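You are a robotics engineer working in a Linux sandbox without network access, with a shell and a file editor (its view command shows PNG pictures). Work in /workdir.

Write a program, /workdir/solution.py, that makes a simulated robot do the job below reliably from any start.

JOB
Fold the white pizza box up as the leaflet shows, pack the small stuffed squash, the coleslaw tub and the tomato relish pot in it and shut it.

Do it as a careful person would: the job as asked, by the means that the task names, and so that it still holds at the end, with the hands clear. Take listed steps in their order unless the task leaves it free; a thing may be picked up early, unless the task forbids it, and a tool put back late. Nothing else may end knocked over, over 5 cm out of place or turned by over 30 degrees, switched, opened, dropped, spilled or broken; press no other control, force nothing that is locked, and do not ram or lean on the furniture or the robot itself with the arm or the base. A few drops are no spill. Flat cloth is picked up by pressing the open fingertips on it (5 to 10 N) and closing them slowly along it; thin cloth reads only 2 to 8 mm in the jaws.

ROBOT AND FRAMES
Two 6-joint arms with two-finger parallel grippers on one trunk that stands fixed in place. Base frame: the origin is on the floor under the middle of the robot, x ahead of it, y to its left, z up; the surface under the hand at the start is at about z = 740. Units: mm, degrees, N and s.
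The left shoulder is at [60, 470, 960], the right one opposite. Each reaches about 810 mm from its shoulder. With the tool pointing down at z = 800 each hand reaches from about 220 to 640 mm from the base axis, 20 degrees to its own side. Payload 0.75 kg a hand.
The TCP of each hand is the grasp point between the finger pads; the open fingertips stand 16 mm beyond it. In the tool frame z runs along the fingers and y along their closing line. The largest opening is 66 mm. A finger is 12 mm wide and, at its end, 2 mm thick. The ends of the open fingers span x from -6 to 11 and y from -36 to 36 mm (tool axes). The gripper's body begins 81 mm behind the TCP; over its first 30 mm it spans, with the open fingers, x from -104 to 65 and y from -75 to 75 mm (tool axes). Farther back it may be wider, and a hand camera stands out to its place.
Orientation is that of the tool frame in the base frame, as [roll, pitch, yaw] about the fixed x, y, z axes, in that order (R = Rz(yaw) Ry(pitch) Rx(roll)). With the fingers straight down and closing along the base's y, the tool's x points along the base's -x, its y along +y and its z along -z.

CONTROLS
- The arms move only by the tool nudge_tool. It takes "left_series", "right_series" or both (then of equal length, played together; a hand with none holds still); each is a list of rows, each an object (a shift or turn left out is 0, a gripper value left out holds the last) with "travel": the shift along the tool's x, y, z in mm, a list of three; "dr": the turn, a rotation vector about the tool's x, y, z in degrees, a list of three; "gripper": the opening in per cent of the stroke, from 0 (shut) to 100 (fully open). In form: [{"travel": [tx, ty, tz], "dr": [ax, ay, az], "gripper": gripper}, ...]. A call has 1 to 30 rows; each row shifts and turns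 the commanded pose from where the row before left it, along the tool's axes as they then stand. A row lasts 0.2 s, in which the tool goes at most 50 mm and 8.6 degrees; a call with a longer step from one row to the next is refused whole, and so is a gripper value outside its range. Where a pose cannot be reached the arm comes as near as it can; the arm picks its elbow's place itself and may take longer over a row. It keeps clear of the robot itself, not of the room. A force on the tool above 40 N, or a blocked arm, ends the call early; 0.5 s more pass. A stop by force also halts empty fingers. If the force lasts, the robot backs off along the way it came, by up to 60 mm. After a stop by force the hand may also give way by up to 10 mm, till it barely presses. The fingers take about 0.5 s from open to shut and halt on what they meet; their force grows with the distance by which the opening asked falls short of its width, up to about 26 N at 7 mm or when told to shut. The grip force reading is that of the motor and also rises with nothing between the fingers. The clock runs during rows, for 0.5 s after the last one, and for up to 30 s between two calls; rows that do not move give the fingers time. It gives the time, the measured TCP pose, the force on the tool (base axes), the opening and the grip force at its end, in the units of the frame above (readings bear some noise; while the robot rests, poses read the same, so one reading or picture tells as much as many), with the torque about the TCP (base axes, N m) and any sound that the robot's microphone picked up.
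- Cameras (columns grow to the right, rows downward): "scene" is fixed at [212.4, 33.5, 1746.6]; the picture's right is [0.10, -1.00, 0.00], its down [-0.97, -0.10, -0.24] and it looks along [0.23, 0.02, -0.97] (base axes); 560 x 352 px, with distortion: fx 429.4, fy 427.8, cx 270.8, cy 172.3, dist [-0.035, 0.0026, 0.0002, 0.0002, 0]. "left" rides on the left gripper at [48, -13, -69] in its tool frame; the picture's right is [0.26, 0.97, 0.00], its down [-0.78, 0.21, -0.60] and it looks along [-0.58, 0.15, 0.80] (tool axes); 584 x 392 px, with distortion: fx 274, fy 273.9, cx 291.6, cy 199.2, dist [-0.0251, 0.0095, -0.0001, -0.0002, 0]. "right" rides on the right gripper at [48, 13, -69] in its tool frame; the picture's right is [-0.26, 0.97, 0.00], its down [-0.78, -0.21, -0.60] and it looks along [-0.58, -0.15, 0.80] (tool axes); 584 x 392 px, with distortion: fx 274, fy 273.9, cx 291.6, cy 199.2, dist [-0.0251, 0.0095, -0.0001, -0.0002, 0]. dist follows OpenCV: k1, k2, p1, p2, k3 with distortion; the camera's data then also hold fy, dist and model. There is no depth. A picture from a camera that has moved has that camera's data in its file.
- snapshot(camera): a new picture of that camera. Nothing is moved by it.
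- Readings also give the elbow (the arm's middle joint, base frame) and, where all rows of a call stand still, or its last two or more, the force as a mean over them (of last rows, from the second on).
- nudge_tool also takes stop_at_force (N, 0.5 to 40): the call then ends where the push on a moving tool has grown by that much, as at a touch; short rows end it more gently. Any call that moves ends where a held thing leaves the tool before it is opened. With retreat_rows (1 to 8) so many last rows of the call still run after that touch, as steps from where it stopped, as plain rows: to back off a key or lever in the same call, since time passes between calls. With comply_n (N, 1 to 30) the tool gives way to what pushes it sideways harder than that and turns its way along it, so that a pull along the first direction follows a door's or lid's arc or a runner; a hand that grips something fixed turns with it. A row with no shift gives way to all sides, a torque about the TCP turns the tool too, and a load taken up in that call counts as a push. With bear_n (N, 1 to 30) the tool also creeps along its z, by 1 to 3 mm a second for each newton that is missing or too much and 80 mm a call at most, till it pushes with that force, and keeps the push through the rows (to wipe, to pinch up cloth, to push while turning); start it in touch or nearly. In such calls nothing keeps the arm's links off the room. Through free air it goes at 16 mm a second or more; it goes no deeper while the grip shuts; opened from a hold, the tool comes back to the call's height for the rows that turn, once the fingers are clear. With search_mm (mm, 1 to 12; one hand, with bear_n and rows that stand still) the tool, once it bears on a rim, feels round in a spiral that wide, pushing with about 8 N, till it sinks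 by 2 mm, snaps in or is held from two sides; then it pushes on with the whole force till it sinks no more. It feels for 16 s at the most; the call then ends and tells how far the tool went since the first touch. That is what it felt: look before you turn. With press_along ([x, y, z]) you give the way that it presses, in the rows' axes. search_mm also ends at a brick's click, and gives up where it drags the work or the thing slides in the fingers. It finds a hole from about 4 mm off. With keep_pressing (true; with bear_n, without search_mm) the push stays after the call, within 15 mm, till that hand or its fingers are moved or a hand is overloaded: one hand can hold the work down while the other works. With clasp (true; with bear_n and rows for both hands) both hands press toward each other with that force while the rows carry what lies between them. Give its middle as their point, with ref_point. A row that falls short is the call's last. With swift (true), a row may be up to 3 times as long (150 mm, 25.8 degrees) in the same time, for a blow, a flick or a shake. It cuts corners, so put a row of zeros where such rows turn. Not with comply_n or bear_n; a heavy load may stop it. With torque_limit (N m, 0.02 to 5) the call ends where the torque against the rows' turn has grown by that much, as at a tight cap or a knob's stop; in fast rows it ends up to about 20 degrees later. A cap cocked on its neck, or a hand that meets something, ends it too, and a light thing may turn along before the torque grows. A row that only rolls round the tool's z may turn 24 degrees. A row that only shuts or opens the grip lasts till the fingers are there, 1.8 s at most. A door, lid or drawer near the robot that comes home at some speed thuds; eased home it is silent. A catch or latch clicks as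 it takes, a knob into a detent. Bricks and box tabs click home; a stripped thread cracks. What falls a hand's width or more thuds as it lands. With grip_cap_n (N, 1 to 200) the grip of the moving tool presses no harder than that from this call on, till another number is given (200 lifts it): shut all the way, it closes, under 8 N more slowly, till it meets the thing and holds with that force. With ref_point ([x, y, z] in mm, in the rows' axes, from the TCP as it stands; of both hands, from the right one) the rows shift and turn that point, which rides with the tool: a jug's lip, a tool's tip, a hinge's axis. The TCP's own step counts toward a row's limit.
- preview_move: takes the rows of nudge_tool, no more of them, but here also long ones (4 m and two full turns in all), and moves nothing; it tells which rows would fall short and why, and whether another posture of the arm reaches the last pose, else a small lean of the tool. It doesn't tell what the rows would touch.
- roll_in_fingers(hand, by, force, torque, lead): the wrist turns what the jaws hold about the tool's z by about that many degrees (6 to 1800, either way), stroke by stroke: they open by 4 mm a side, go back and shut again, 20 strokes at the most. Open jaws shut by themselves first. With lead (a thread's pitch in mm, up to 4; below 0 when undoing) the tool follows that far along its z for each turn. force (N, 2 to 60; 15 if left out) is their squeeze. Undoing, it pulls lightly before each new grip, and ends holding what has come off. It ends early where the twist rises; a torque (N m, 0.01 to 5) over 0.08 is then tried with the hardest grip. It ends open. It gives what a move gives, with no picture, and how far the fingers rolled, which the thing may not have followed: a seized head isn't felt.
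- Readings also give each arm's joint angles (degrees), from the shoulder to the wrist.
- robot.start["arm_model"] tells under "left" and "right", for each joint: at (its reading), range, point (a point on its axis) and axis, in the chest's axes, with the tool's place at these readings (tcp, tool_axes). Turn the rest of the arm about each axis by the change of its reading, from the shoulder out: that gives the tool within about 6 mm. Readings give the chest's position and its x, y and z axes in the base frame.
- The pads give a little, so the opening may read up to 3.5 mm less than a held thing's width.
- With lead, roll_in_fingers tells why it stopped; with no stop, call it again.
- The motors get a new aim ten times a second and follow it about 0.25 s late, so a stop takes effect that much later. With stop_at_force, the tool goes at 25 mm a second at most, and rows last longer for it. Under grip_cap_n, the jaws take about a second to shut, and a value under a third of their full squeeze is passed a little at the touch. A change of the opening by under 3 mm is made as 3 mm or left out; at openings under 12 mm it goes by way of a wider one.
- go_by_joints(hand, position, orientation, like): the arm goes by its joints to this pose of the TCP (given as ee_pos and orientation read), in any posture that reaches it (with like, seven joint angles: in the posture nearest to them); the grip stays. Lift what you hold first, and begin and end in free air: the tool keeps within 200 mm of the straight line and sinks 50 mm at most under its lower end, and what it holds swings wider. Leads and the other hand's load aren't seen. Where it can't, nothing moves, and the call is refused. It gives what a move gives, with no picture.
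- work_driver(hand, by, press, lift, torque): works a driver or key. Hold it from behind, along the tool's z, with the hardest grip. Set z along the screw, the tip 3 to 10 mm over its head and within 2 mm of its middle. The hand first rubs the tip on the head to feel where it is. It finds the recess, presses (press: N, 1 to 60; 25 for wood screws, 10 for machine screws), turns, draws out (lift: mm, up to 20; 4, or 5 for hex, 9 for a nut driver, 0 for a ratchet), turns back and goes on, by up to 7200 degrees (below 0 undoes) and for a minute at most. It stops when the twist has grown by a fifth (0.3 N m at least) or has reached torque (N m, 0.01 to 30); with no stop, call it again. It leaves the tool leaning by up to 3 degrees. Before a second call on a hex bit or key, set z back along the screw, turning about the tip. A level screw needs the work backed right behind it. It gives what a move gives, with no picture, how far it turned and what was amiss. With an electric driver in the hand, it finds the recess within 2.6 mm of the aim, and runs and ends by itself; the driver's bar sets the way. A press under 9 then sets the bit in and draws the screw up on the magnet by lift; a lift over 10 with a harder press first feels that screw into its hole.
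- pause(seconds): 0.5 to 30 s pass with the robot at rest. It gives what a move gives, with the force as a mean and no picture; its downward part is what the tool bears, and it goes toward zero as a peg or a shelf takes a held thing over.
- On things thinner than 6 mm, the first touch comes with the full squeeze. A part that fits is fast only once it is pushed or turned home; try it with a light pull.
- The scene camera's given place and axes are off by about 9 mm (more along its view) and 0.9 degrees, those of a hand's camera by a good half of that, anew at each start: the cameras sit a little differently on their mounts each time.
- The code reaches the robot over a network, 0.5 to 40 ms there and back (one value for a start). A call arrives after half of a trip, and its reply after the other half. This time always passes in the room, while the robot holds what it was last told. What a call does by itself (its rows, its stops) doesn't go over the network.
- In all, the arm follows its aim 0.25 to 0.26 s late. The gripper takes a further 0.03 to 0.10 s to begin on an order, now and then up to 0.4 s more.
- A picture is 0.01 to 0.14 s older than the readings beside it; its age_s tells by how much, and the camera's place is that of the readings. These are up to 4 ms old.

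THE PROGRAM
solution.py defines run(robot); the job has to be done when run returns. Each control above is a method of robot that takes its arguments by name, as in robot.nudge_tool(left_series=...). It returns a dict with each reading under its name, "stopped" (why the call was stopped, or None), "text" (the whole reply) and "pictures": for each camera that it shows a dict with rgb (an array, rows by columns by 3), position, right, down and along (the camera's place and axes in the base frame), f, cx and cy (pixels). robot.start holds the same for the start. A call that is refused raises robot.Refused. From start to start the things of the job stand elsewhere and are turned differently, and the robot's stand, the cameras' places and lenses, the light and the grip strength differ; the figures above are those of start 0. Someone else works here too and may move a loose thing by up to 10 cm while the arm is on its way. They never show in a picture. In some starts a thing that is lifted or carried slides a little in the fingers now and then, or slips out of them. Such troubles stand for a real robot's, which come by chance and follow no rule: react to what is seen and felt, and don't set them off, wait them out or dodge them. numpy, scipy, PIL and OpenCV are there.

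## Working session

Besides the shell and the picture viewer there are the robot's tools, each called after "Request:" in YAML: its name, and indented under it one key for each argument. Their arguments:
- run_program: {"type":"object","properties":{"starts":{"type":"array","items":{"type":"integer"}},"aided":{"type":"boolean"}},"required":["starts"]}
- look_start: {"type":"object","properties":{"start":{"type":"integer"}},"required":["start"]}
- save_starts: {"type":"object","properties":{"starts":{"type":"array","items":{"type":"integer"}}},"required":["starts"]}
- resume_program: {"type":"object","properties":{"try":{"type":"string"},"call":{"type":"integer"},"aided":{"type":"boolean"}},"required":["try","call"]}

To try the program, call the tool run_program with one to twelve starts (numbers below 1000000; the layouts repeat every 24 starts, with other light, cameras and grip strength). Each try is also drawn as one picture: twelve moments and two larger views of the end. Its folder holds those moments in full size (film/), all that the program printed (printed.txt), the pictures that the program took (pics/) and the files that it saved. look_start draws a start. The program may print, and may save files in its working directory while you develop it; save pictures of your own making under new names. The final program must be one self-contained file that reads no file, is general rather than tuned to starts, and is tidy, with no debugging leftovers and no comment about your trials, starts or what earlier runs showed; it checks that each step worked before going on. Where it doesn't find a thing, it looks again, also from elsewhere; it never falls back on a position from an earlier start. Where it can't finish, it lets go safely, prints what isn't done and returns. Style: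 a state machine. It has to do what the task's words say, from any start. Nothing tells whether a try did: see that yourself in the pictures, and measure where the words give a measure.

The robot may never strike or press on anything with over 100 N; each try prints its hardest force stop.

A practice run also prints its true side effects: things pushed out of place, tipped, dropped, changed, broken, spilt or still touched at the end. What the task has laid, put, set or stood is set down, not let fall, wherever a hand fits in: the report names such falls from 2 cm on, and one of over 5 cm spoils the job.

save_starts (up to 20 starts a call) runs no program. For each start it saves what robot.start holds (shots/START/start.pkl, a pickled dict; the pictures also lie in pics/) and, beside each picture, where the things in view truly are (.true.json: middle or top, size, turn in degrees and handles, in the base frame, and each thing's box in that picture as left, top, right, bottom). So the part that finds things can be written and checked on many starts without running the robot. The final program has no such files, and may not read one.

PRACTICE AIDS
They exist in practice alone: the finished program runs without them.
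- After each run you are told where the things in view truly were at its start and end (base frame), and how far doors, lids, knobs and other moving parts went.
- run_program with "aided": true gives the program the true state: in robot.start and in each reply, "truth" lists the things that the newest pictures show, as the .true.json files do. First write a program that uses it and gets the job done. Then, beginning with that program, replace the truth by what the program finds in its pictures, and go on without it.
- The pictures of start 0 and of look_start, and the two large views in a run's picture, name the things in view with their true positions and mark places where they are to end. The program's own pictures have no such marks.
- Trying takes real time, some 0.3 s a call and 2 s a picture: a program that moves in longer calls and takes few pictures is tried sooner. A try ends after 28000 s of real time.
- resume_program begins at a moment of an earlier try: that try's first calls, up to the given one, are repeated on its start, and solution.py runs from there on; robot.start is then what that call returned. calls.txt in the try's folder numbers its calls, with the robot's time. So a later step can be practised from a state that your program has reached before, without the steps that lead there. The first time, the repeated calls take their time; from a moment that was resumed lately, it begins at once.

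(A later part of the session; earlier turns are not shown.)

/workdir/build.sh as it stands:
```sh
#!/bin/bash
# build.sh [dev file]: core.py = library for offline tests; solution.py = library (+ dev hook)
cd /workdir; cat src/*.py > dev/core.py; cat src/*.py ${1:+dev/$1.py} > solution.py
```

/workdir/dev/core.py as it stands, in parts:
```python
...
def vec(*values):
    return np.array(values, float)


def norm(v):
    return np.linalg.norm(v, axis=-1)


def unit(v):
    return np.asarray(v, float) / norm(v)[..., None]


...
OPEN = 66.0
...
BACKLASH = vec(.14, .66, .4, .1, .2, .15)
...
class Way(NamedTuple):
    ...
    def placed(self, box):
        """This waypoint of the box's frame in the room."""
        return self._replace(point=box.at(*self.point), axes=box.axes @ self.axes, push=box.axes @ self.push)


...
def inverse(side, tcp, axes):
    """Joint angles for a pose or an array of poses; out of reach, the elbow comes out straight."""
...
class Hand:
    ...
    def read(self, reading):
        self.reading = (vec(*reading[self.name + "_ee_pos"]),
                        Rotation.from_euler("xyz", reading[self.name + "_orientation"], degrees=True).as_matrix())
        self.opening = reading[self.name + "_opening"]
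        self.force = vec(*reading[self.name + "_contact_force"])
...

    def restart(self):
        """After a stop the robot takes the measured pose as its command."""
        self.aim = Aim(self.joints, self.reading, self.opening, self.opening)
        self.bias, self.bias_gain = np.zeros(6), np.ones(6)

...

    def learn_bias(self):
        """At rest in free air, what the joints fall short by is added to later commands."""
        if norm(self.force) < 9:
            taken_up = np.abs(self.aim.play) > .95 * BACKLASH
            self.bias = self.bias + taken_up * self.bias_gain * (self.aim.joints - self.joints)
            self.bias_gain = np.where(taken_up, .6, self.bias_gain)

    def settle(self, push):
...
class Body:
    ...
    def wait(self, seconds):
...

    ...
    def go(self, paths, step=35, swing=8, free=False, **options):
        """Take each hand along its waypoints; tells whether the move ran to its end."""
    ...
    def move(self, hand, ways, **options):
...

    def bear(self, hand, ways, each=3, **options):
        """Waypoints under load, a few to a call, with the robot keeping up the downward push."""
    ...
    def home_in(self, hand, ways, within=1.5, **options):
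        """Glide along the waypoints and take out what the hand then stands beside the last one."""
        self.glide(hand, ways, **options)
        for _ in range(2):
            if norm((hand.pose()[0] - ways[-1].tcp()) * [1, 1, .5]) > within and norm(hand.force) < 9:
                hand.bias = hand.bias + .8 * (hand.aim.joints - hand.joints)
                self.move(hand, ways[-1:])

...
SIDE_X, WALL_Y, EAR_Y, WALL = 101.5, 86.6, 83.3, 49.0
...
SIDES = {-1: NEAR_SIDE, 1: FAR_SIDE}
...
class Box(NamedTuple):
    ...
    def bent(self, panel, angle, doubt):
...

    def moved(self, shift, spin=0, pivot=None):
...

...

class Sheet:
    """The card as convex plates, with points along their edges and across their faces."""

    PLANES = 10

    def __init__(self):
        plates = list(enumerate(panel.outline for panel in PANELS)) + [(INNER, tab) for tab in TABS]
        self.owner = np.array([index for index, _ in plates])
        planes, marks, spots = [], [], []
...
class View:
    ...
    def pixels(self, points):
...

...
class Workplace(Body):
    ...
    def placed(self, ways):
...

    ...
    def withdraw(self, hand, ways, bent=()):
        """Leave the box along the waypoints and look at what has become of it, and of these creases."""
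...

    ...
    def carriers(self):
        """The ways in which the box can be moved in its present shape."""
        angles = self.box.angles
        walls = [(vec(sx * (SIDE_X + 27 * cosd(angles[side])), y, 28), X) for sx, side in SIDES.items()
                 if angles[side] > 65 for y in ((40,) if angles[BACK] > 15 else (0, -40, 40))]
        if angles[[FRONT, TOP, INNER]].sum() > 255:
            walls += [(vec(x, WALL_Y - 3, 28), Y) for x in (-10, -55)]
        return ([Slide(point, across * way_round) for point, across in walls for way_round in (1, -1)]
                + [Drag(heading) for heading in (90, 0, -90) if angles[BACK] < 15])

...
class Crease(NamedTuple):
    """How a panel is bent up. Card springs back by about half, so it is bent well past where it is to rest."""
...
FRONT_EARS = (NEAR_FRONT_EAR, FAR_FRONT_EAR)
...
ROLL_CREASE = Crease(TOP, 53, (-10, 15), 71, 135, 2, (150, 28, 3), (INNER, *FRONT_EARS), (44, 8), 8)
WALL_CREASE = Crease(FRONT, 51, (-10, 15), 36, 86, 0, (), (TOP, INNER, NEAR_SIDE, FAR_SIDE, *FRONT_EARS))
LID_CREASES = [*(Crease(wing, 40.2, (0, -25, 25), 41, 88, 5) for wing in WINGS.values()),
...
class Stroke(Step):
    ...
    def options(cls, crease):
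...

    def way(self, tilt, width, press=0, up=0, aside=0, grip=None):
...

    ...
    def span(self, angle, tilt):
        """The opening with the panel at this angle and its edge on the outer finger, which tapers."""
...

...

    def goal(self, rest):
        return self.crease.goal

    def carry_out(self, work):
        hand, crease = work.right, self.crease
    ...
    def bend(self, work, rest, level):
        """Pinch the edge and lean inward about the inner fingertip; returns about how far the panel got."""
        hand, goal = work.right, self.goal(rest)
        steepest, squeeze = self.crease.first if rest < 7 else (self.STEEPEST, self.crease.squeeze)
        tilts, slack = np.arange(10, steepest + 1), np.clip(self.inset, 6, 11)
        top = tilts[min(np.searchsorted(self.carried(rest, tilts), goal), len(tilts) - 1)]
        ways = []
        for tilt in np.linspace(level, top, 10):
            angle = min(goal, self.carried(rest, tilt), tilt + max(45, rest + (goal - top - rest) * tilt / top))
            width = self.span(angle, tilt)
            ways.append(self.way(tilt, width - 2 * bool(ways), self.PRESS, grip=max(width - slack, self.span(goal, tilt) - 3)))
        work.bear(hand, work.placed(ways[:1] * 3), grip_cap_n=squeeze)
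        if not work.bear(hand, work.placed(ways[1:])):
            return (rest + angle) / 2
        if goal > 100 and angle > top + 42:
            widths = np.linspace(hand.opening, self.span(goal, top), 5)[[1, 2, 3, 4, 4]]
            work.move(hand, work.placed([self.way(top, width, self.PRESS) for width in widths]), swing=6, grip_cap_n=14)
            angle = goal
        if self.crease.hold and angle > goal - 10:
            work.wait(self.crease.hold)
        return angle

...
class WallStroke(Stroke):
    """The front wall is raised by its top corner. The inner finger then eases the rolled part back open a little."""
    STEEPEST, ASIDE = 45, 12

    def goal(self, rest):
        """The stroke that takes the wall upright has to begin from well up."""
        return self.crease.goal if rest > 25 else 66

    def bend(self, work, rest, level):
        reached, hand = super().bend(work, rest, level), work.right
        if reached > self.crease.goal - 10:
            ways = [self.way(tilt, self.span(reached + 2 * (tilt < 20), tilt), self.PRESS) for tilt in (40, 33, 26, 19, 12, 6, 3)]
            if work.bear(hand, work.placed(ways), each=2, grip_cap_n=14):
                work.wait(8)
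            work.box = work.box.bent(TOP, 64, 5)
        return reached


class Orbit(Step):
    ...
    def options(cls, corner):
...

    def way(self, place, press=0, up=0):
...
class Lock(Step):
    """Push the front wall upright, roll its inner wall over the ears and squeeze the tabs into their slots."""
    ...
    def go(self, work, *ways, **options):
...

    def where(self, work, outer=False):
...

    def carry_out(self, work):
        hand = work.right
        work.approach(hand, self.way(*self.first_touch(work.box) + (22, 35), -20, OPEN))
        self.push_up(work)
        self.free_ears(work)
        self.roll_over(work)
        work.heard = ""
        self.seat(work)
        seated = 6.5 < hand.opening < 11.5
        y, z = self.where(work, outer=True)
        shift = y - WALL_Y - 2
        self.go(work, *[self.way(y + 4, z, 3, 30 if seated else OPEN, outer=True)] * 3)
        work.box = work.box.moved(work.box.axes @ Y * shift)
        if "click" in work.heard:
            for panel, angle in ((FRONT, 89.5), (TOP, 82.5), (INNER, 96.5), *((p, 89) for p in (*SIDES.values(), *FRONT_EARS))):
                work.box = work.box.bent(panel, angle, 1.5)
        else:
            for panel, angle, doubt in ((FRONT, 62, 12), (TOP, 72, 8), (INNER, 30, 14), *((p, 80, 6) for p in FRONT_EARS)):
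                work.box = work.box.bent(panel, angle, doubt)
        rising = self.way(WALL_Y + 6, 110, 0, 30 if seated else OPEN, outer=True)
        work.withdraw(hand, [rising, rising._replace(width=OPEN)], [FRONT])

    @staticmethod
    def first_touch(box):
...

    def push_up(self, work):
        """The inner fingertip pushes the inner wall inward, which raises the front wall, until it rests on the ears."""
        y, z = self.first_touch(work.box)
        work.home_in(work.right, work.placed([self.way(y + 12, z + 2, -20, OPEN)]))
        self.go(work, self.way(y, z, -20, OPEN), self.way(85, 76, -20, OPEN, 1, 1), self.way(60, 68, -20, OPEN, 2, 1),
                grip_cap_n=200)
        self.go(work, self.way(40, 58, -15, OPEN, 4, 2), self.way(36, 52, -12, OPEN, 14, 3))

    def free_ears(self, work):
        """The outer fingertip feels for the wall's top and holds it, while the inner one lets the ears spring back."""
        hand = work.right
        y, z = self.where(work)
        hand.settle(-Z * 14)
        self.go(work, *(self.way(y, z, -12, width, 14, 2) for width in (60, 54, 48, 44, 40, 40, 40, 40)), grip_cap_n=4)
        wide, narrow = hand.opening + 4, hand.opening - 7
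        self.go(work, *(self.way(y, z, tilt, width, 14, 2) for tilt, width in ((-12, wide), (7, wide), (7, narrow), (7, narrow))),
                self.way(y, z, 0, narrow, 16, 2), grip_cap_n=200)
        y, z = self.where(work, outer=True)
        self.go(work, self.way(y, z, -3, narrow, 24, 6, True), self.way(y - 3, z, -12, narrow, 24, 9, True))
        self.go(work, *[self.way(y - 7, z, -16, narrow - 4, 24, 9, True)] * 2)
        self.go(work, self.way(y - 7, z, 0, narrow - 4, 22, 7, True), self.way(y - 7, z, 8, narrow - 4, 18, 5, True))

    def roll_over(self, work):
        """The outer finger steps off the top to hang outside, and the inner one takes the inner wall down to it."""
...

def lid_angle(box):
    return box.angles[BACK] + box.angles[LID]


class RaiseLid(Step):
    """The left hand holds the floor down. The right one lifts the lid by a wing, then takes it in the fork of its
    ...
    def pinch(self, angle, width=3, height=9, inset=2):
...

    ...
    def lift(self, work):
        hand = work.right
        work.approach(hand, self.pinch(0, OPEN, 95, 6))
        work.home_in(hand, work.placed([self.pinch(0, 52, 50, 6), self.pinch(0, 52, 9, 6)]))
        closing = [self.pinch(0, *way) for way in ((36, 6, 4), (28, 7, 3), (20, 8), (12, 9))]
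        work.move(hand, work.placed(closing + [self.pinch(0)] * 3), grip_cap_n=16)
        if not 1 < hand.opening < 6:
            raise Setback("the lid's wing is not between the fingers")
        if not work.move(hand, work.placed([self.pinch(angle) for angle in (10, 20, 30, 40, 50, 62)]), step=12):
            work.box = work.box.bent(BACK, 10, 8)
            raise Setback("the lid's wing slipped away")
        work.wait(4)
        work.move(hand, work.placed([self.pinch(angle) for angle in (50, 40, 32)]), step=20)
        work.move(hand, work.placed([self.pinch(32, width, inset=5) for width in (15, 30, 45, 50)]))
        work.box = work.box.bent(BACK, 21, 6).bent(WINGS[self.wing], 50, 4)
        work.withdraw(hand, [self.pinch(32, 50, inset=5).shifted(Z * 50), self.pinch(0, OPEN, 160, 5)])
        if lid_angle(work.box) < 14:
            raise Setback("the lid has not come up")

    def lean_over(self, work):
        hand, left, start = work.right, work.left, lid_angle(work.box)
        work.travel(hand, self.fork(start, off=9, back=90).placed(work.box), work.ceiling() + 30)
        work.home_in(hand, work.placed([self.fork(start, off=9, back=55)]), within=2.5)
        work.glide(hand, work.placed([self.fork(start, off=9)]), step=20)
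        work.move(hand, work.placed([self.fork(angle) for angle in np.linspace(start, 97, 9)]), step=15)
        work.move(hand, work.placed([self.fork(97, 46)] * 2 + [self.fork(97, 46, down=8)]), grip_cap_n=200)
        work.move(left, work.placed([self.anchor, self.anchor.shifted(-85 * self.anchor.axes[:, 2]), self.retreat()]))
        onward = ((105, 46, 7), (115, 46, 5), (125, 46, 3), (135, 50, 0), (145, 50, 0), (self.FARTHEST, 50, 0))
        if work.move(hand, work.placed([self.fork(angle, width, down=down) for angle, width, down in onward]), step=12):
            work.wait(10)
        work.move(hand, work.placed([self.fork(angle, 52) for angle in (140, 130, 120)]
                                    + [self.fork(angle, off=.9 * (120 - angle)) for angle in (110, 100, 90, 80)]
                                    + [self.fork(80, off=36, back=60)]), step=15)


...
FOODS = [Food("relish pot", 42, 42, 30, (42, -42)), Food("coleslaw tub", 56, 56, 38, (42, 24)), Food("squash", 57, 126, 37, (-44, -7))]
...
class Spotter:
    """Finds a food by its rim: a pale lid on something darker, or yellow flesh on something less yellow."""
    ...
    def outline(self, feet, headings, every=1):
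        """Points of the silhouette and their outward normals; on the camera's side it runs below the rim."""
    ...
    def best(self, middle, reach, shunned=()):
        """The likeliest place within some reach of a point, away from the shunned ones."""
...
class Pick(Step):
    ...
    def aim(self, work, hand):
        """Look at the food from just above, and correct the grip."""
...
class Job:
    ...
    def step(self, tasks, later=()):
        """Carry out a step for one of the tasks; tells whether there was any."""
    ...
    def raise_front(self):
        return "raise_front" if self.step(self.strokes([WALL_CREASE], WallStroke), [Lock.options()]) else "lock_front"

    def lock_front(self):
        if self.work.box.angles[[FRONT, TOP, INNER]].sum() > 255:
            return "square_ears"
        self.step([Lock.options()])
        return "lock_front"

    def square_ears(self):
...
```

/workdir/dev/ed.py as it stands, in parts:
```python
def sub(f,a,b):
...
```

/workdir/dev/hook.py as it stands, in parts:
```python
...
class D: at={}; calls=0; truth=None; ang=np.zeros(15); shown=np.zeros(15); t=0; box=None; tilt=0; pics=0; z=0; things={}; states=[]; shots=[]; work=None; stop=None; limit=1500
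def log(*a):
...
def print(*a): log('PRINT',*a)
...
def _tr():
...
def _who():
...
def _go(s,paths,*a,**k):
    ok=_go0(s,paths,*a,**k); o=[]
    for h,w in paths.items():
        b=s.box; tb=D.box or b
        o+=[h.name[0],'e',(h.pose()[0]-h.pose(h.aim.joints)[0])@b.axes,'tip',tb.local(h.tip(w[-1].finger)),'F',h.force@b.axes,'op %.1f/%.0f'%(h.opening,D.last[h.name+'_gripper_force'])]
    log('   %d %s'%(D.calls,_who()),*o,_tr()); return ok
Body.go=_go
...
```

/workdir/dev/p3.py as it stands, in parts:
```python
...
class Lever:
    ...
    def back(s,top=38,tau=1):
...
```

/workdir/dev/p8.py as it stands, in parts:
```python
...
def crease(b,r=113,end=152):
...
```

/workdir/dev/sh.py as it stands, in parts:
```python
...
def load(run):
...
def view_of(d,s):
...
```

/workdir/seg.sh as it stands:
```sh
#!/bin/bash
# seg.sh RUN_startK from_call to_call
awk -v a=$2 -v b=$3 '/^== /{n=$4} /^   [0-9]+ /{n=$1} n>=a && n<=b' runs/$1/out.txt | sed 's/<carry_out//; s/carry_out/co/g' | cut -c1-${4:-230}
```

```bash
cd /workdir/dev; cat ed.py; cat > _f.py <<'EOF'
from ed import sub
sub('b_arm','''    def learn_bias(self):
        """At rest in free air, what the joints fall short by is added to later commands."""
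        if norm(self.force) < 9:
            taken_up = np.abs(self.aim.play) > .95 * BACKLASH
            self.bias = self.bias + taken_up * self.bias_gain * (self.aim.joints - self.joints)
            self.bias_gain = np.where(taken_up, .6, self.bias_gain)
''','''    def learn_bias(self, gain=.6):
        """At rest in free air, what the joints lag by beyond their play is added to later commands."""
        if norm(self.force) < 9:
            lag, taken_up = inverse(self.side, *self.aim.sent) - self.joints - self.bias, np.abs(self.aim.play) > .95 * BACKLASH
            play = np.where(taken_up, self.aim.play, np.clip(lag, -BACKLASH, BACKLASH))
            self.bias = self.bias + np.where(self.bias_known, gain, 1) * (lag - play)
            self.bias_known = self.bias_known | taken_up

    def close_in(self):
        """Have the next row drive the joints through their play to the aim."""
        self.learn_bias(1)
        short = self.aim.joints - self.joints
        self.aim = self.aim._replace(play=np.where(np.abs(short) > BACKLASH / 6 + .03, np.sign(short) * BACKLASH, self.aim.play))
''')
sub('b_arm','self.bias, self.bias_gain = np.zeros(6), np.ones(6)','self.bias, self.bias_known = np.zeros(6), np.zeros(6, bool)')
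sub('b_arm','hand.bias = hand.bias + .8 * (hand.aim.joints - hand.joints)','hand.close_in()')
# wall
sub('g_fold','''WALL_CREASE = Crease(FRONT, 51, (-10, 15), 36, 86, 0, (), (TOP, INNER, NEAR_SIDE, FAR_SIDE, *FRONT_EARS))''',
'''# The stroke that takes the front wall upright has to begin from well up.
WALL_CREASE = Crease(FRONT, 51, (-10, 15), 25, 66, beside=(TOP, INNER, NEAR_SIDE, FAR_SIDE, *FRONT_EARS))
UPRIGHT_CREASE = WALL_CREASE._replace(rest=43, goal=86, hold=22)''')
sub('g_fold','''    def goal(self, rest):
        return self.crease.goal

''','')
sub('g_fold','hand, goal = work.right, self.goal(rest)','hand, goal = work.right, self.crease.goal')
sub('g_fold','''    """The front wall is raised by its top corner. The inner finger then eases the rolled part back open a little."""
    STEEPEST, ASIDE = 45, 12

    def goal(self, rest):
        """The stroke that takes the wall upright has to begin from well up."""
        return self.crease.goal if rest > 25 else 66

    def bend(self, work, rest, level):
        reached, hand = super().bend(work, rest, level), work.right
        if reached > self.crease.goal - 10:
            ways = [self.way(tilt, self.span(reached + 2 * (tilt < 20), tilt), self.PRESS) for tilt in (40, 33, 26, 19, 12, 6, 3)]
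            if work.bear(hand, work.placed(ways), each=2, grip_cap_n=14):
                work.wait(8)
            work.box = work.box.bent(TOP, 64, 5)
        return reached
''','''    """The front wall is raised by its top corner. Once it is upright, the inner finger eases the roll back open a little."""
    STEEPEST, ASIDE = 45, 12

    def bend(self, work, rest, level):
        reached, hand = super().bend(work, rest, level), work.right
        for side in SIDES.values():
            work.box = work.box.bent(side, min(work.box.angles[side], 78), 5)  # the ears ride up on the wall
        if reached > 76:
            ways = work.placed([self.way(tilt, self.span(reached + 2 * (tilt < 20), tilt), self.PRESS)
                                for tilt in (40, 33, 26, 19, 12, 6, 3)])
            if work.bear(hand, ways[:4], each=2, grip_cap_n=10) and work.bear(hand, ways[4:], each=2, grip_cap_n=14):
                work.wait(8)
            work.box = work.box.bent(TOP, 64, 5)
        return reached
''')
sub('g_fold','''        self.push_up(work)
        self.free_ears(work)
        self.roll_over(work)
''','''        if not (self.push_up(work) and self.free_ears(work)):
            self.give_up(work)
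            return
        self.roll_over(work)
''')
sub('g_fold','''            for panel, angle, doubt in ((FRONT, 62, 12), (TOP, 72, 8), (INNER, 30, 14), *((p, 80, 6) for p in FRONT_EARS)):
                work.box = work.box.bent(panel, angle, doubt)
        rising = self.way(WALL_Y + 6, 110, 0, 30 if seated else OPEN, outer=True)
        work.withdraw(hand, [rising, rising._replace(width=OPEN)], [FRONT])
''','''            self.expect_loose(work, 30)
        rising = self.way(WALL_Y + 6, 110, 0, 30 if seated else OPEN, outer=True)
        work.withdraw(hand, [rising, rising._replace(width=OPEN)], [FRONT])

    def give_up(self, work):
        """Let the walls spring back."""
        y, z = self.where(work)
        work.box = work.box.moved(work.box.axes @ Y * (y - 52))
        self.expect_loose(work, 4)
        work.withdraw(work.right, [self.way(52, z + 4, -15, OPEN), self.way(80, 85, -15, OPEN), self.way(95, 115, -10, OPEN)], [FRONT])

    @staticmethod
    def expect_loose(work, inner):
        work.box = work.box.bent(FRONT, 44, 12).bent(TOP, 72, 8).bent(INNER, inner, 3 + inner / 3)
        for panel, angle in (*((side, 86) for side in SIDES.values()), *((ear, 80) for ear in FRONT_EARS)):
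            work.box = work.box.bent(panel, angle, 6)
''')
sub('g_fold','''        """The inner fingertip pushes the inner wall inward, which raises the front wall, until it rests on the ears."""
        y, z = self.first_touch(work.box)
        work.home_in(work.right, work.placed([self.way(y + 12, z + 2, -20, OPEN)]))
        self.go(work, self.way(y, z, -20, OPEN), self.way(85, 76, -20, OPEN, 1, 1), self.way(60, 68, -20, OPEN, 2, 1),
                grip_cap_n=200)
        self.go(work, self.way(40, 58, -15, OPEN, 4, 2), self.way(36, 52, -12, OPEN, 14, 3))
''','''        """The inner fingertip draws the box along by the inner wall while it takes that down onto the ears.

        This raises the front wall; tells whether it came up far enough.
        """
        y, z = self.first_touch(work.box)
        work.home_in(work.right, work.placed([self.way(y + 14, z - 6, -20, OPEN)]), within=2.5)
        self.go(work, self.way(y + 1, z - 8, -20, OPEN), self.way(y - 26, z - 13, -20, OPEN, 1, 1), self.way(y - 46, 65, -20, OPEN, 2, 1),
                self.way(y - 66, 60, -17, OPEN, 3, 2), grip_cap_n=200)
        self.go(work, self.way(y - 80, 56, -15, OPEN, 4, 3), self.way(y - 89, 53, -12, OPEN, 6, 3))
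        self.go(work, self.way(y - 91, 52, -12, OPEN, 13, 4))
        if self.where(work)[1] > 51:
            self.go(work, self.way(y - 98, 55, -12, OPEN, 6, 4), self.way(y - 108, 51, -12, OPEN, 14, 5))
        return 40 < self.where(work)[1] < 53
''')
sub('g_fold','''        self.go(work, *(self.way(y, z, tilt, width, 14, 2) for tilt, width in ((-12, wide), (7, wide), (7, narrow), (7, narrow))),
                self.way(y, z, 0, narrow, 16, 2), grip_cap_n=200)
        y, z = self.where(work, outer=True)
        self.go(work, self.way(y, z, -3, narrow, 24, 6, True), self.way(y - 3, z, -12, narrow, 24, 9, True))
        self.go(work, *[self.way(y - 7, z, -16, narrow - 4, 24, 9, True)] * 2)
        self.go(work, self.way(y - 7, z, 0, narrow - 4, 22, 7, True), self.way(y - 7, z, 8, narrow - 4, 18, 5, True))
''','''        over, onto = np.degrees((vec(58, 50.5) - self.where(work)[1]) / hand.opening)
        poses = (-12, wide), (over, wide), (over, narrow), (over, narrow)
        self.go(work, *(self.way(y, z, *pose, 14, 2) for pose in poses), self.way(y, z, onto, narrow, 16, 2), grip_cap_n=200)
        y, z = self.where(work, outer=True)
        self.go(work, self.way(y, z, onto - 3, narrow, 24, 6, True), self.way(y - 3, z, -12, narrow, 24, 9, True))
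        self.go(work, *[self.way(y - 7, z, -16, narrow - 4, 24, 9, True)] * 2)
        if self.where(work, outer=True)[1] < min(z - 3.5, 46.5):
            return False
        self.go(work, self.way(y - 7, z, 0, narrow - 4, 22, 7, True), self.way(y - 7, z, 8, narrow - 4, 18, 5, True))
        return True
''')
sub('g_fold','''        """The outer fingertip feels for the wall's top and holds it, while the inner one lets the ears spring back."""''',
'''        """The outer fingertip feels for the wall's top and holds it, while the inner one lets the ears spring back.

        Tells whether the wall stayed up.
        """''')
sub('g_fold','(60, 54, 48, 44, 40, 40, 40, 40)), grip_cap_n=4)','(60, 54, 48, 42, 36, 32, 32, 32, 32)), grip_cap_n=4)')
sub('j_main','''[Lock.options()]) else "lock_front"

    def lock_front(self):
        if self.work.box.angles[[FRONT, TOP, INNER]].sum() > 255:
            return "square_ears"
        self.step([Lock.options()])
        return "lock_front"
''','''[Lock.options()]) else "set_front"

    def set_front(self):
        self.step([WallStroke.options(UPRIGHT_CREASE)], [Lock.options()])
        return "lock_front" if self.work.box.angles[FRONT] > UPRIGHT_CREASE.rest else "raise_front"

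    def lock_front(self):
        if not front_locked(self.work.box):
            self.step([Lock.options()])
        return "square_ears" if front_locked(self.work.box) else "raise_front"
''')
sub('f_work','if angles[[FRONT, TOP, INNER]].sum() > 255:','if front_locked(self.box):')
sub('c_card','''class Sheet:''','''def front_locked(box):
    return box.angles[[FRONT, TOP, INNER]].sum() > 255


def lid_angle(box):
    return box.angles[BACK] + box.angles[LID]


class Sheet:''')
sub('h_lid','''def lid_angle(box):
    return box.angles[BACK] + box.angles[LID]


''','')
sub('h_lid','''        work.move(hand, work.placed(closing + [self.pinch(0)] * 3), grip_cap_n=16)
        if not 1 < hand.opening < 6:''','''        work.move(hand, work.placed(closing + [self.pinch(0)] * 4), grip_cap_n=200)
        if not 1 < hand.opening < 7:''')
sub('h_lid','for angle in (10, 20, 30, 40, 50, 62)]), step=12):','for angle in (10, 20, 30, 40, 50, 62)]), step=12, grip_cap_n=16):')
sub('h_lid','''np.linspace(start, 97, 9)]), step=15)
''','''np.linspace(start, 97, 9)]), step=15, free=True)
''')
s=open('hook.py').read()
s=s.replace("    log('   %d %s'%(D.calls,_who()),*o,_tr()); return ok","""    for h in paths: open('joints.txt','a').write(' '.join(['%d %d %d %d'%(D.calls,h.side,ok,bool(k.get('free')))]+['%.3f'%v for v in (*h.aim.joints,*inverse(h.side,*h.aim.sent),*h.joints,*h.aim.play,*h.aim.sag,*h.force)]+[_who()])+'\\n')
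    log('   %d %s'%(D.calls,_who()),*o,_tr()); return ok""")
open('hook.py','w').write(s)
EOF
python3 _f.py; cd ..; ./build.sh hook; grep -n "Pack\b" runs/090_start0/out.txt | head; ./seg.sh 090_start0 519 575 200
```

```text
def sub(f,a,b):
    f='/workdir/src/'+f+'.py' if '/' not in f else f
    s=open(f).read(); assert s.count(a)==1,(f,a,s.count(a)); open(f,'w').write(s.replace(a,b))
588: STEP Pack {'pick': Grip(side=-1, heading=np.float64(15.227904116988626), tilt=38, roll=0), 'place': Grip(side=-1, heading=-30, tilt=38, roll=0)} margin 37 at [385.3 -46.3] -10 cpu 5.9
602: STEP Pack {'pick': Grip(side=-1, heading=np.float64(21.93500476628033), tilt=21, roll=0), 'place': Grip(side=-1, heading=-70, tilt=21, roll=0)} margin 43 at [385.3 -46.3] -10 cpu 0.0
615: STEP Pack {'pick': Grip(side=-1, heading=np.float64(13.0), tilt=14, roll=-9), 'place': Grip(side=-1, heading=-90, tilt=14, roll=-9)} margin 40 at [385.3 -46.3] -10 cpu 0.0
== raise_lid call 519 t 831 cpu 51 angles ns=88 fs=89 nfe=89 ffe=89 nbe=101 fbe=98 fw=88 wt=80 iw=92 bw=49 l=32 nw=38 fwg=39 fl=103
== pack call 519 t 831 cpu 51 angles ns=88 fs=89 nfe=89 ffe=89 nbe=101 fbe=98 fw=88 wt=80 iw=92 bw=49 l=32 nw=38 fwg=39 fl=103
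   520 park:425<find_food l e [-0.8 -6.4 1.0] tip [-211.5 564.4 250.9] F [3.3 1.4 0.2] op 65.7/0 box 449,-57 -9
  SPOT 108 scene relish pot 1.00 [400.0 275.5 750.0] 0 level 750.0 err [1.0 0.5] -14
  SPOT 108 scene coleslaw tub 1.00 [474.5 293.5 750.0] 0 level 750.0 err [1.5 -0.5] -14
  SPOT 108 scene squash 0.97 [588.0 320.0 750.0] 13 level 750.0 err [-2.0 -3.0] -1
 CARRY Slide [-102.3 40.0 28.0] [449.0 -59.3] -9 -> [377.0 -39.3] -9
   522 travel:419<approach r e [1.6 7.1 -0.6] tip [-99.7 45.6 87.3] F [0.7 0.3 1.4] op 66.0/0 box 449,-57 -9
  LOOK 109 right 31 0.75 blur 1.4 moved [-2.8 3.4] -0.2 err [-2.5 1.2] -0.5 rise 0.8 [-0.2 0.0] nw 38(40)~6.0 fwg 39(34)~5.5 0.4s
   524 home_in:397<carry r e [1.7 1.9 -2.2] tip [-102.6 44.0 59.8] F [0.4 0.5 2.3] op 24.3/0 box 449,-57 -9
   525 home_in:401<carry r e [-1.1 -3.9 -10.3] tip [-105.5 37.9 51.8] F [3.1 5.5 -0.4] op 24.3/0 box 449,-57 -9
   526 home_in:401<carry r e [-2.8 -4.8 -10.1] tip [-107.5 37.0 51.9] F [-1.0 1.8 -2.9] op 24.3/0 box 449,-57 -9
   527 carry:1051<g r e [0.5 3.1 11.2] tip [-103.9 45.4 39.2] F [-0.8 0.7 1.1] op 24.3/0 box 449,-57 -9
   528 carry:1052<g r e [0.5 2.9 10.1] tip [-103.9 45.3 38.0] F [-2.7 -6.4 10.0] op 2.0/26 box 449,-57 -9
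   529 carry:1054<g r e [12.3 0.5 9.0] tip [-103.0 47.3 37.9] F [-1.3 -7.5 8.6] op 2.0/26 box 388,-49 -10
   530 withdraw:1262<carry r e [0.6 -1.7 -2.7] tip [-113.8 44.9 85.4] F [0.2 0.8 -2.9] op 66.0/0 box 387,-49 -10
  LOOK 110 right 22 0.75 blur 1.3 moved [9.3 -5.6] -1.0 err [-2.2 2.4] -0.3 rise -0.1 [-0.1 0.1] nw 38(40)~6.0 fwg 39(34)~5.5 0.4s
 STEP Pack {'pick': Grip(side=-1, heading=np.float64(15.227904116988626), tilt=38, roll=0), 'place': Grip(side=-1, heading=-30, tilt=38, roll=0)} margin 37 at [385.3 -46.3] -10 cpu 5.9
   532 park:425<aim r e [-4.2 2.4 -0.3] tip [25.1 -490.6 249.7] F [3.6 -0.4 1.8] op 66.0/0 box 387,-49 -10
   533 travel:419<aim l e [2.1 2.5 -0.4] tip [-72.4 309.8 55.1] F [0.5 -0.1 1.7] op 65.7/0 box 387,-49 -10
  SPOT 111 left relish pot 1.00 [413.5 277.0 746.3] 0 level 750.0 err [14.5 2.0] -14
   535 home_in:397<take l e [0.8 -1.0 0.2] tip [-43.9 318.0 48.2] F [-2.4 2.0 1.7] op 65.7/0 box 387,-49 -10
   536 take:2028 l e [-0.6 -2.5 -1.1] tip [-25.2 325.9 18.5] F [-1.5 0.1 1.4] op 65.7/0 box 387,-49 -10
   537 take:2029 l e [1.6 -1.7 -0.5] tip [-23.0 326.6 19.0] F [-0.5 -0.3 2.8] op 36.3/7 pot 400,273,765 t0 B[-43.1 319.4] box 387,-49 -10
   538 carry:2035 l e [-0.3 0.4 -2.8] tip [17.7 105.9 71.5] F [-2.3 2.9 0.9] op 36.0/6 pot 402,60,819 t3 B[-4.2 109.9] box 387,-49 -10
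  LOOK 112 left FAILED box 387,-49 -10
   540 carry:2035 l e [0.3 1.9 -1.9] tip [45.6 -41.1 24.5] F [-2.8 5.2 2.1] op 36.0/6 pot 409,-82,772 t3 B[27.4 -28.7] box 387,-49 -10
   541 carry:2035<set_down l e [1.4 -0.5 0.6] tip [46.7 -43.6 14.0] F [-3.8 4.9 1.4] op 36.0/6 pot 409,-85,761 t3 B[27.9 -31.6] box 387,-49 -10
   542 set_down:2042 l e [2.6 -1.8 1.8] tip [48.0 -45.0 15.3] F [-0.8 1.7 0.7] op 66.0/0 pot 411,-87,758 t0 B[30.2 -33.3] box 387,-49 -10
   543 co:2117<pack l e [1.0 0.4 -5.4] tip [30.3 -33.3 92.6] F [3.2 -5.2 -2.1] op 66.0/0 box 387,-49 -10
== pack call 543 t 881 cpu 59 angles ns=90 fs=89 nfe=90 ffe=89 nbe=101 fbe=98 fw=90 wt=82 iw=94 bw=49 l=32 nw=38 fwg=39 fl=103
 STEP Pack {'pick': Grip(side=-1, heading=np.float64(21.93500476628033), tilt=21, roll=0), 'place': Grip(side=-1, heading=-70, tilt=21, roll=0)} margin 43 at [385.3 -46.3] -10 cpu 0.0
   544 travel:419<aim l e [-3.1 -3.4 4.3] tip [-2.4 332.7 79.1] F [-0.7 -0.0 1.2] op 66.0/0 box 387,-49 -10
  SPOT 113 left coleslaw tub 0.87 [476.7 292.3 749.3] 0 level 750.0 err [3.7 -1.7] -14
   546 home_in:397<take l e [-0.3 -0.4 2.4] tip [19.8 345.7 62.3] F [-1.6 1.4 1.6] op 66.0/0 box 387,-49 -10
   547 take:2028 l e [-0.0 -0.9 1.9] tip [31.1 352.0 28.2] F [-3.2 0.4 2.3] op 66.0/0 box 387,-49 -10
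   548 take:2029 l e [2.0 -0.1 0.8] tip [33.1 352.8 27.1] F [-4.0 1.0 1.4] op 51.9/7 box 387,-49 -10
   549 carry:2035 l e [0.8 1.4 -3.3] tip [38.6 156.8 77.8] F [-3.6 3.2 -0.5] op 51.9/7 tub 447,104,820 t1 B[32.5 161.1] box 387,-49 -10
  LOOK 114 left FAILED box 387,-49 -10
   551 carry:2035 l e [3.0 2.1 -2.0] tip [43.8 26.1 31.0] F [1.0 -0.3 1.0] op 51.9/7 tub 434,-24,773 t1 B[41.9 32.8] box 387,-49 -10
   552 carry:2035<set_down l e [0.9 0.9 0.2] tip [41.6 24.9 20.2] F [-2.3 2.1 3.0] op 51.9/6 tub 431,-25,762 t1 B[39.2 31.3] box 387,-49 -10
   553 set_down:2042 l e [-0.1 1.7 -3.3] tip [40.5 25.8 16.7] F [-4.2 3.3 1.1] op 65.9/0 box 387,-49 -10
   554 co:2117<pack l e [0.6 -0.3 -6.0] tip [37.6 33.8 103.0] F [5.4 -5.2 -2.1] op 65.9/0 box 387,-49 -10
== pack call 554 t 901 cpu 60 angles ns=90 fs=89 nfe=90 ffe=89 nbe=101 fbe=98 fw=90 wt=82 iw=94 bw=49 l=32 nw=38 fwg=39 fl=103
 STEP Pack {'pick': Grip(side=-1, heading=np.float64(13.0), tilt=14, roll=-9), 'place': Grip(side=-1, heading=-90, tilt=14, roll=-9)} margin 40 at [385.3 -46.3] -10 cpu 0.0
   555 travel:419<aim l e [0.1 -1.9 0.9] tip [87.3 385.3 91.8] F [5.5 0.2 -2.0] op 65.9/0 box 387,-49 -10
  SPOT 115 left squash 0.74 [585.5 321.5 750.0] 12 level 750.0 err [-4.5 -1.5] -2
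   557 home_in:397<take l e [-0.7 -1.6 4.1] tip [121.8 397.6 63.9] F [-4.6 0.9 0.6] op 65.9/0 box 387,-49 -10
   558 home_in:401<take l e [0.8 -0.6 -1.4] tip [123.2 398.7 58.4] F [-5.2 0.7 1.3] op 65.9/0 box 387,-49 -10
   559 take:2028 l e [-0.6 0.8 -1.2] tip [131.8 398.1 24.1] F [-3.8 0.8 0.9] op 65.9/0 box 387,-49 -10
   560 take:2029 l e [0.9 -0.5 -0.5] tip [133.4 396.8 24.8] F [-3.7 1.4 1.9] op 55.2/3 box 387,-49 -10
   561 carry:2035 l e [1.8 1.6 -4.2] tip [25.2 156.7 75.9] F [-3.6 2.2 -1.1] op 55.0/5 squash 442,101,819 t6 B[28.1 157.3] box 387,-49 -10
  LOOK 116 left FAILED box 387,-49 -10
   563 carry:2035 l e [2.9 2.2 -2.6] tip [-45.5 -2.6 29.5] F [0.5 0.3 0.0] op 55.0/5 squash 342,-46,772 t7 B[-44.8 -4.9] box 387,-49 -10
   564 carry:2035<set_down l e [1.2 0.8 -0.4] tip [-47.3 -4.1 18.7] F [0.5 0.2 0.6] op 55.0/5 squash 340,-48,762 t1 B[-46.5 -7.2] box 387,-49 -10
   565 set_down:2042 l e [0.2 -0.3 -1.7] tip [-48.4 -5.3 17.4] F [2.7 -2.8 1.3] op 66.0/0 box 387,-49 -10
   566 co:2117<pack l e [1.1 -0.8 -4.2] tip [-43.0 1.5 104.6] F [0.8 -0.8 -3.2] op 66.0/0 box 387,-49 -10
== pack call 566 t 923 cpu 61 angles ns=90 fs=89 nfe=90 ffe=89 nbe=101 fbe=98 fw=90 wt=82 iw=94 bw=49 l=32 nw=38 fwg=39 fl=103
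== tuck_lid call 566 t 923 cpu 62 angles ns=90 fs=89 nfe=90 ffe=89 nbe=101 fbe=98 fw=90 wt=82 iw=94 bw=49 l=32 nw=38 fwg=39 fl=103
 CARRY Slide [-101.5 40.0 28.0] [385.3 -46.3] -10 -> [385.3 -146.3] -60
   567 park:425<carry l e [-2.7 -6.8 1.7] tip [-160.8 563.2 251.6] F [2.8 1.5 1.1] op 66.0/0 box 387,-49 -10
   568 travel:419<approach r e [-0.4 2.8 1.6] tip [-103.8 45.6 89.6] F [0.7 1.1 2.5] op 66.0/0 box 387,-49 -10
  LOOK 117 right 28 0.75 blur 1.4 moved [-0.4 -0.0] -0.3 err [-2.6 2.3] -0.5 rise 0.3 [-0.0 -0.0] nw 38(40)~6.0 fwg 39(34)~5.5 0.9s
   570 home_in:397<carry r e [0.9 1.4 1.1] tip [-102.7 44.6 63.1] F [-0.5 0.6 1.7] op 23.6/0 box 387,-49 -10
   571 carry:1051<g r e [0.6 0.6 1.5] tip [-103.0 43.8 29.5] F [-0.2 1.0 1.1] op 23.6/0 box 387,-49 -10
   572 carry:1052<g r e [0.7 0.5 1.0] tip [-103.0 43.7 29.0] F [0.1 0.8 9.0] op 1.9/26 box 387,-49 -10
   573 carry:1054<g r e [-2.7 2.0 0.3] tip [-104.4 40.9 29.3] F [2.0 6.5 -1.3] op 2.0/26 squash 357,-111,761 t0 B[-46.1 -7.7] tub 436,-162,762 t0 B[39.0 32.2] pot 376,-189,758 t0 B[30.1 -33.0] box 388
   574 withdraw:1262<carry r e [2.8 -1.7 -4.5] tip [-98.3 39.6 83.5] F [-1.5 2.2 -1.6] op 66.0/0 box 388,-146 -58
  LOOK 118 right 16 0.69 blur 2.7 moved [-1.7 1.4] 1.9 err [-2.9 -1.0] -0.3 rise -0.4 [0.1 0.1] nw 38(40)~6.0 fwg 39(34)~5.5 0.8s
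 STEP Clasp {} margin 51 at [385.6 -144.1] -58 cpu 2.6
```

```bash
cd /workdir; ls runs/090_start0/pics | sed -n '112,122p'; cat mont.py; cat dev/sh.py; python3 mont.py 3 0.8 $(ls runs/090_start0/pics/*.png | grep -v /000_ | sed -n '111,116p')
```

```text
270_right.png
276_right.json
276_right.png
284_right.json
284_right.png
286_right.json
286_right.png
290_right.json
290_right.png
300_right.json
300_right.png
import sys,numpy as np,cv2,glob
from PIL import Image
# usage: mont.py ncol scale files...
nc=int(sys.argv[1]); sc=float(sys.argv[2]); ims=[]
for f in sys.argv[3:]:
    im=np.array(Image.open(f).convert('RGB'))
    if 'left' in f.split('/')[-1] or 'right' in f.split('/')[-1]: im=im[::-1,::-1].copy()
    im=cv2.resize(im,None,fx=sc,fy=sc,interpolation=cv2.INTER_CUBIC if sc>1 else cv2.INTER_AREA)
    cv2.putText(im,f.split('/')[-1][:-4],(5,18),0,0.55,(255,0,0),2); ims.append(im)
H=max(i.shape[0] for i in ims); W=max(i.shape[1] for i in ims)
out=np.zeros((H*((len(ims)+nc-1)//nc),W*nc,3),np.uint8)
for k,im in enumerate(ims): out[k//nc*H:k//nc*H+im.shape[0],k%nc*W:k%nc*W+im.shape[1]]=im
Image.fromarray(out).save('/workdir/v/m.png')
# sh.py RUN n... : redo the fits of logged shots, draw them
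from core import *
import pickle,sys,glob,time
from PIL import Image
np.set_printoptions(precision=1,suppress=True,linewidth=200)
def load(run):
    d=glob.glob('../runs/%s*'%run)[0]; return d,pickle.load(open(d+'/shots.pkl','rb'))
def view_of(d,s):
    f=[x for x in sorted(glob.glob(d+'/pics/*.png'),key=lambda x:int(x.split('/')[-1].split('_')[0])) if '/000_' not in x][s['n']-1:]
    pic=dict(s['lens'],rgb=np.array(Image.open(f[0]).convert('RGB'))); return View(pic,s['eye'],s['axes'],s['pivot'])
def draw(fit,k=2):
    v=fit.view; im=cv2.resize(v.rgb,None,fx=k,fy=k); e=Edges(v,fit.box); o,w,ins=e.measure(v,2)
    for p,ww,i in zip(v.pixels(e.points),w,ins): cv2.circle(im,tuple(np.int32(p*k+.5)),2,(0,0,255) if not i else (0,200,0) if ww>.3 else (255,0,0),-1)
    return im[::-1,::-1]
if __name__=='__main__':
    d,S=load(sys.argv[1]); ims=[]
    for n in sys.argv[2:]:
        s=[s for s in S if s['n']==int(n)][-1]; v=view_of(d,s); b=Box(*s['box']); b=b._replace(doubts=np.maximum(b.doubts,np.where(b.angles>5,2,.7)))
        f=max((locate(v,b,db) for db in s['doubts']),key=lambda f:f.score); t=Box(*s['truth'])
        print(n,'%.0f %.2f'%(f.score,f.share),t.local(f.box.centre),'%.1f'%(f.box.yaw-t.yaw),'\n exp',b.angles.round(),'\n fit',f.box.angles.round(),'\n tru',t.angles.round()); ims.append(draw(f))
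    while len(ims)%2 and len(ims)>1: ims.append(ims[-1]*0)
    ims=[cv2.resize(i,(1168,784)) for i in ims]
    im=ims[0] if len(ims)==1 else np.vstack([np.hstack(ims[i:i+2]) for i in range(0,len(ims),2)])
    Image.fromarray(im if len(ims)==1 else cv2.resize(im,None,fx=.65,fy=.65,interpolation=cv2.INTER_AREA)).save('../v/m.png')
```

View /workdir/v/m.png

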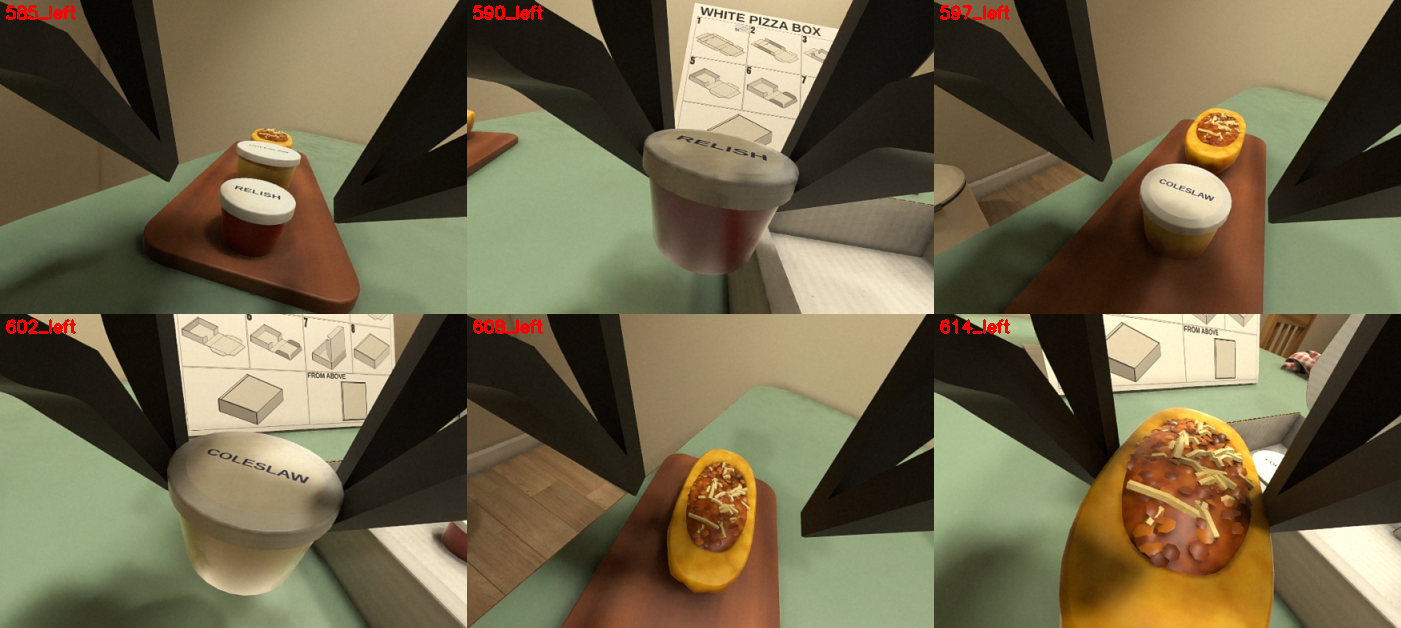

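```bash
cd /workdir/dev; cat > sp.py <<'EOF'
from sh import *
ims=[]
for run in sys.argv[1:]:
    d=glob.glob('../runs/%s'%run)[0]
    for s in pickle.load(open(d+'/spots.pkl','rb')):
        if s['cam']=='scene' or not s['truth']: continue
        v=view_of(d,s); food=[f for f in FOODS if f.name==s['food']][0]; t=s['truth'][0]; sp=Spotter(v,food)
        it=sp.best(vec(*t['centre'][:2],750),60); true=vec(*t['centre'][:2],750); sight=unit(it.foot+Z*food.height-v.eye)
        print(run,s['n'],food.name,t['size'],'%.2f'%it.score,'err',it.foot-true,'along %.1f'%((it.foot-true)@sight),'range %.0f'%norm(it.foot+Z*food.height-v.eye),'elev %.0f'%np.degrees(np.arcsin(-sight[2])))
        im=cv2.resize(v.rgb,None,fx=2,fy=2,interpolation=cv2.INTER_CUBIC); P=v.pixels(sp.outline(it.foot[None],vec(it.heading))[0][0])
        for p in P: cv2.circle(im,tuple(np.int32(p*2+1)),2,(0,0,255),-1)
        c=np.int32(P.mean(0)*2); im=cv2.copyMakeBorder(im,200,200,200,200,0)[c[1]:c[1]+400,c[0]+30:c[0]+370]; ims.append(im[::-1,::-1])
while len(ims)%4: ims.append(ims[-1]*0)
Image.fromarray(np.vstack([np.hstack(ims[i:i+4]) for i in range(0,len(ims),4)])).save('../v/m.png')
EOF
python3 sp.py 090_start0 090_start12 090_start14 090_start22
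```

```text
090_start0 111 relish pot [42.0, 42.0, 30.0] 0.99 err [15.3  1.9 -4. ] along 15.6 range 139 elev 24
090_start0 113 coleslaw tub [56.0, 56.0, 38.0] 0.87 err [ 3.7 -1.7 -0.7] along 2.5 range 138 elev 41
090_start0 115 squash [56.0, 125.0, 37.0] 0.74 err [-4.5 -1.5  0. ] along -3.2 range 154 elev 47
090_start12 109 relish pot [42.0, 42.0, 30.0] 0.94 err [12.2  1.6 -7.1] along 14.2 range 140 elev 24
090_start12 111 coleslaw tub [56.0, 56.0, 38.0] 0.77 err [-1.6 -2.6 -2.6] along 1.1 range 138 elev 42
090_start12 113 squash [56.0, 125.0, 37.0] 0.71 err [-11.   0.   0.] along -8.4 range 154 elev 40
090_start14 136 relish pot [42.0, 42.0, 30.0] 0.81 err [ 3.1 -2.9 -0.7] along 3.6 range 132 elev 40
090_start14 138 coleslaw tub [56.0, 56.0, 38.0] 0.88 err [ 4.7 -5.4 -3.8] along 7.4 range 145 elev 50
090_start14 140 squash [56.0, 125.0, 37.0] 0.90 err [-0.5  0.   0. ] along -0.3 range 159 elev 47
090_start22 139 squash [56.0, 125.0, 37.0] 0.25 err [-40.  33.   0.] along -25.4 range 365 elev 56
090_start22 140 squash [56.0, 125.0, 37.0] 0.95 err [-9.  5.  0.] along -6.4 range 388 elev 52
090_start22 141 relish pot [42.0, 42.0, 30.0] 0.92 err [-2.4 12.6 -4.3] along 12.2 range 128 elev 32
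090_start22 143 coleslaw tub [56.0, 56.0, 38.0] 0.96 err [-5.  4. -0.] along 0.7 range 118 elev 59
090_start22 144 coleslaw tub [56.0, 56.0, 38.0] 1.00 err [-4.5  4.5  0. ] along 0.4 range 136 elev 60
090_start22 148 squash [56.0, 125.0, 37.0] 0.70 err [-19.  -1.   0.] along -13.8 range 175 elev 33
```

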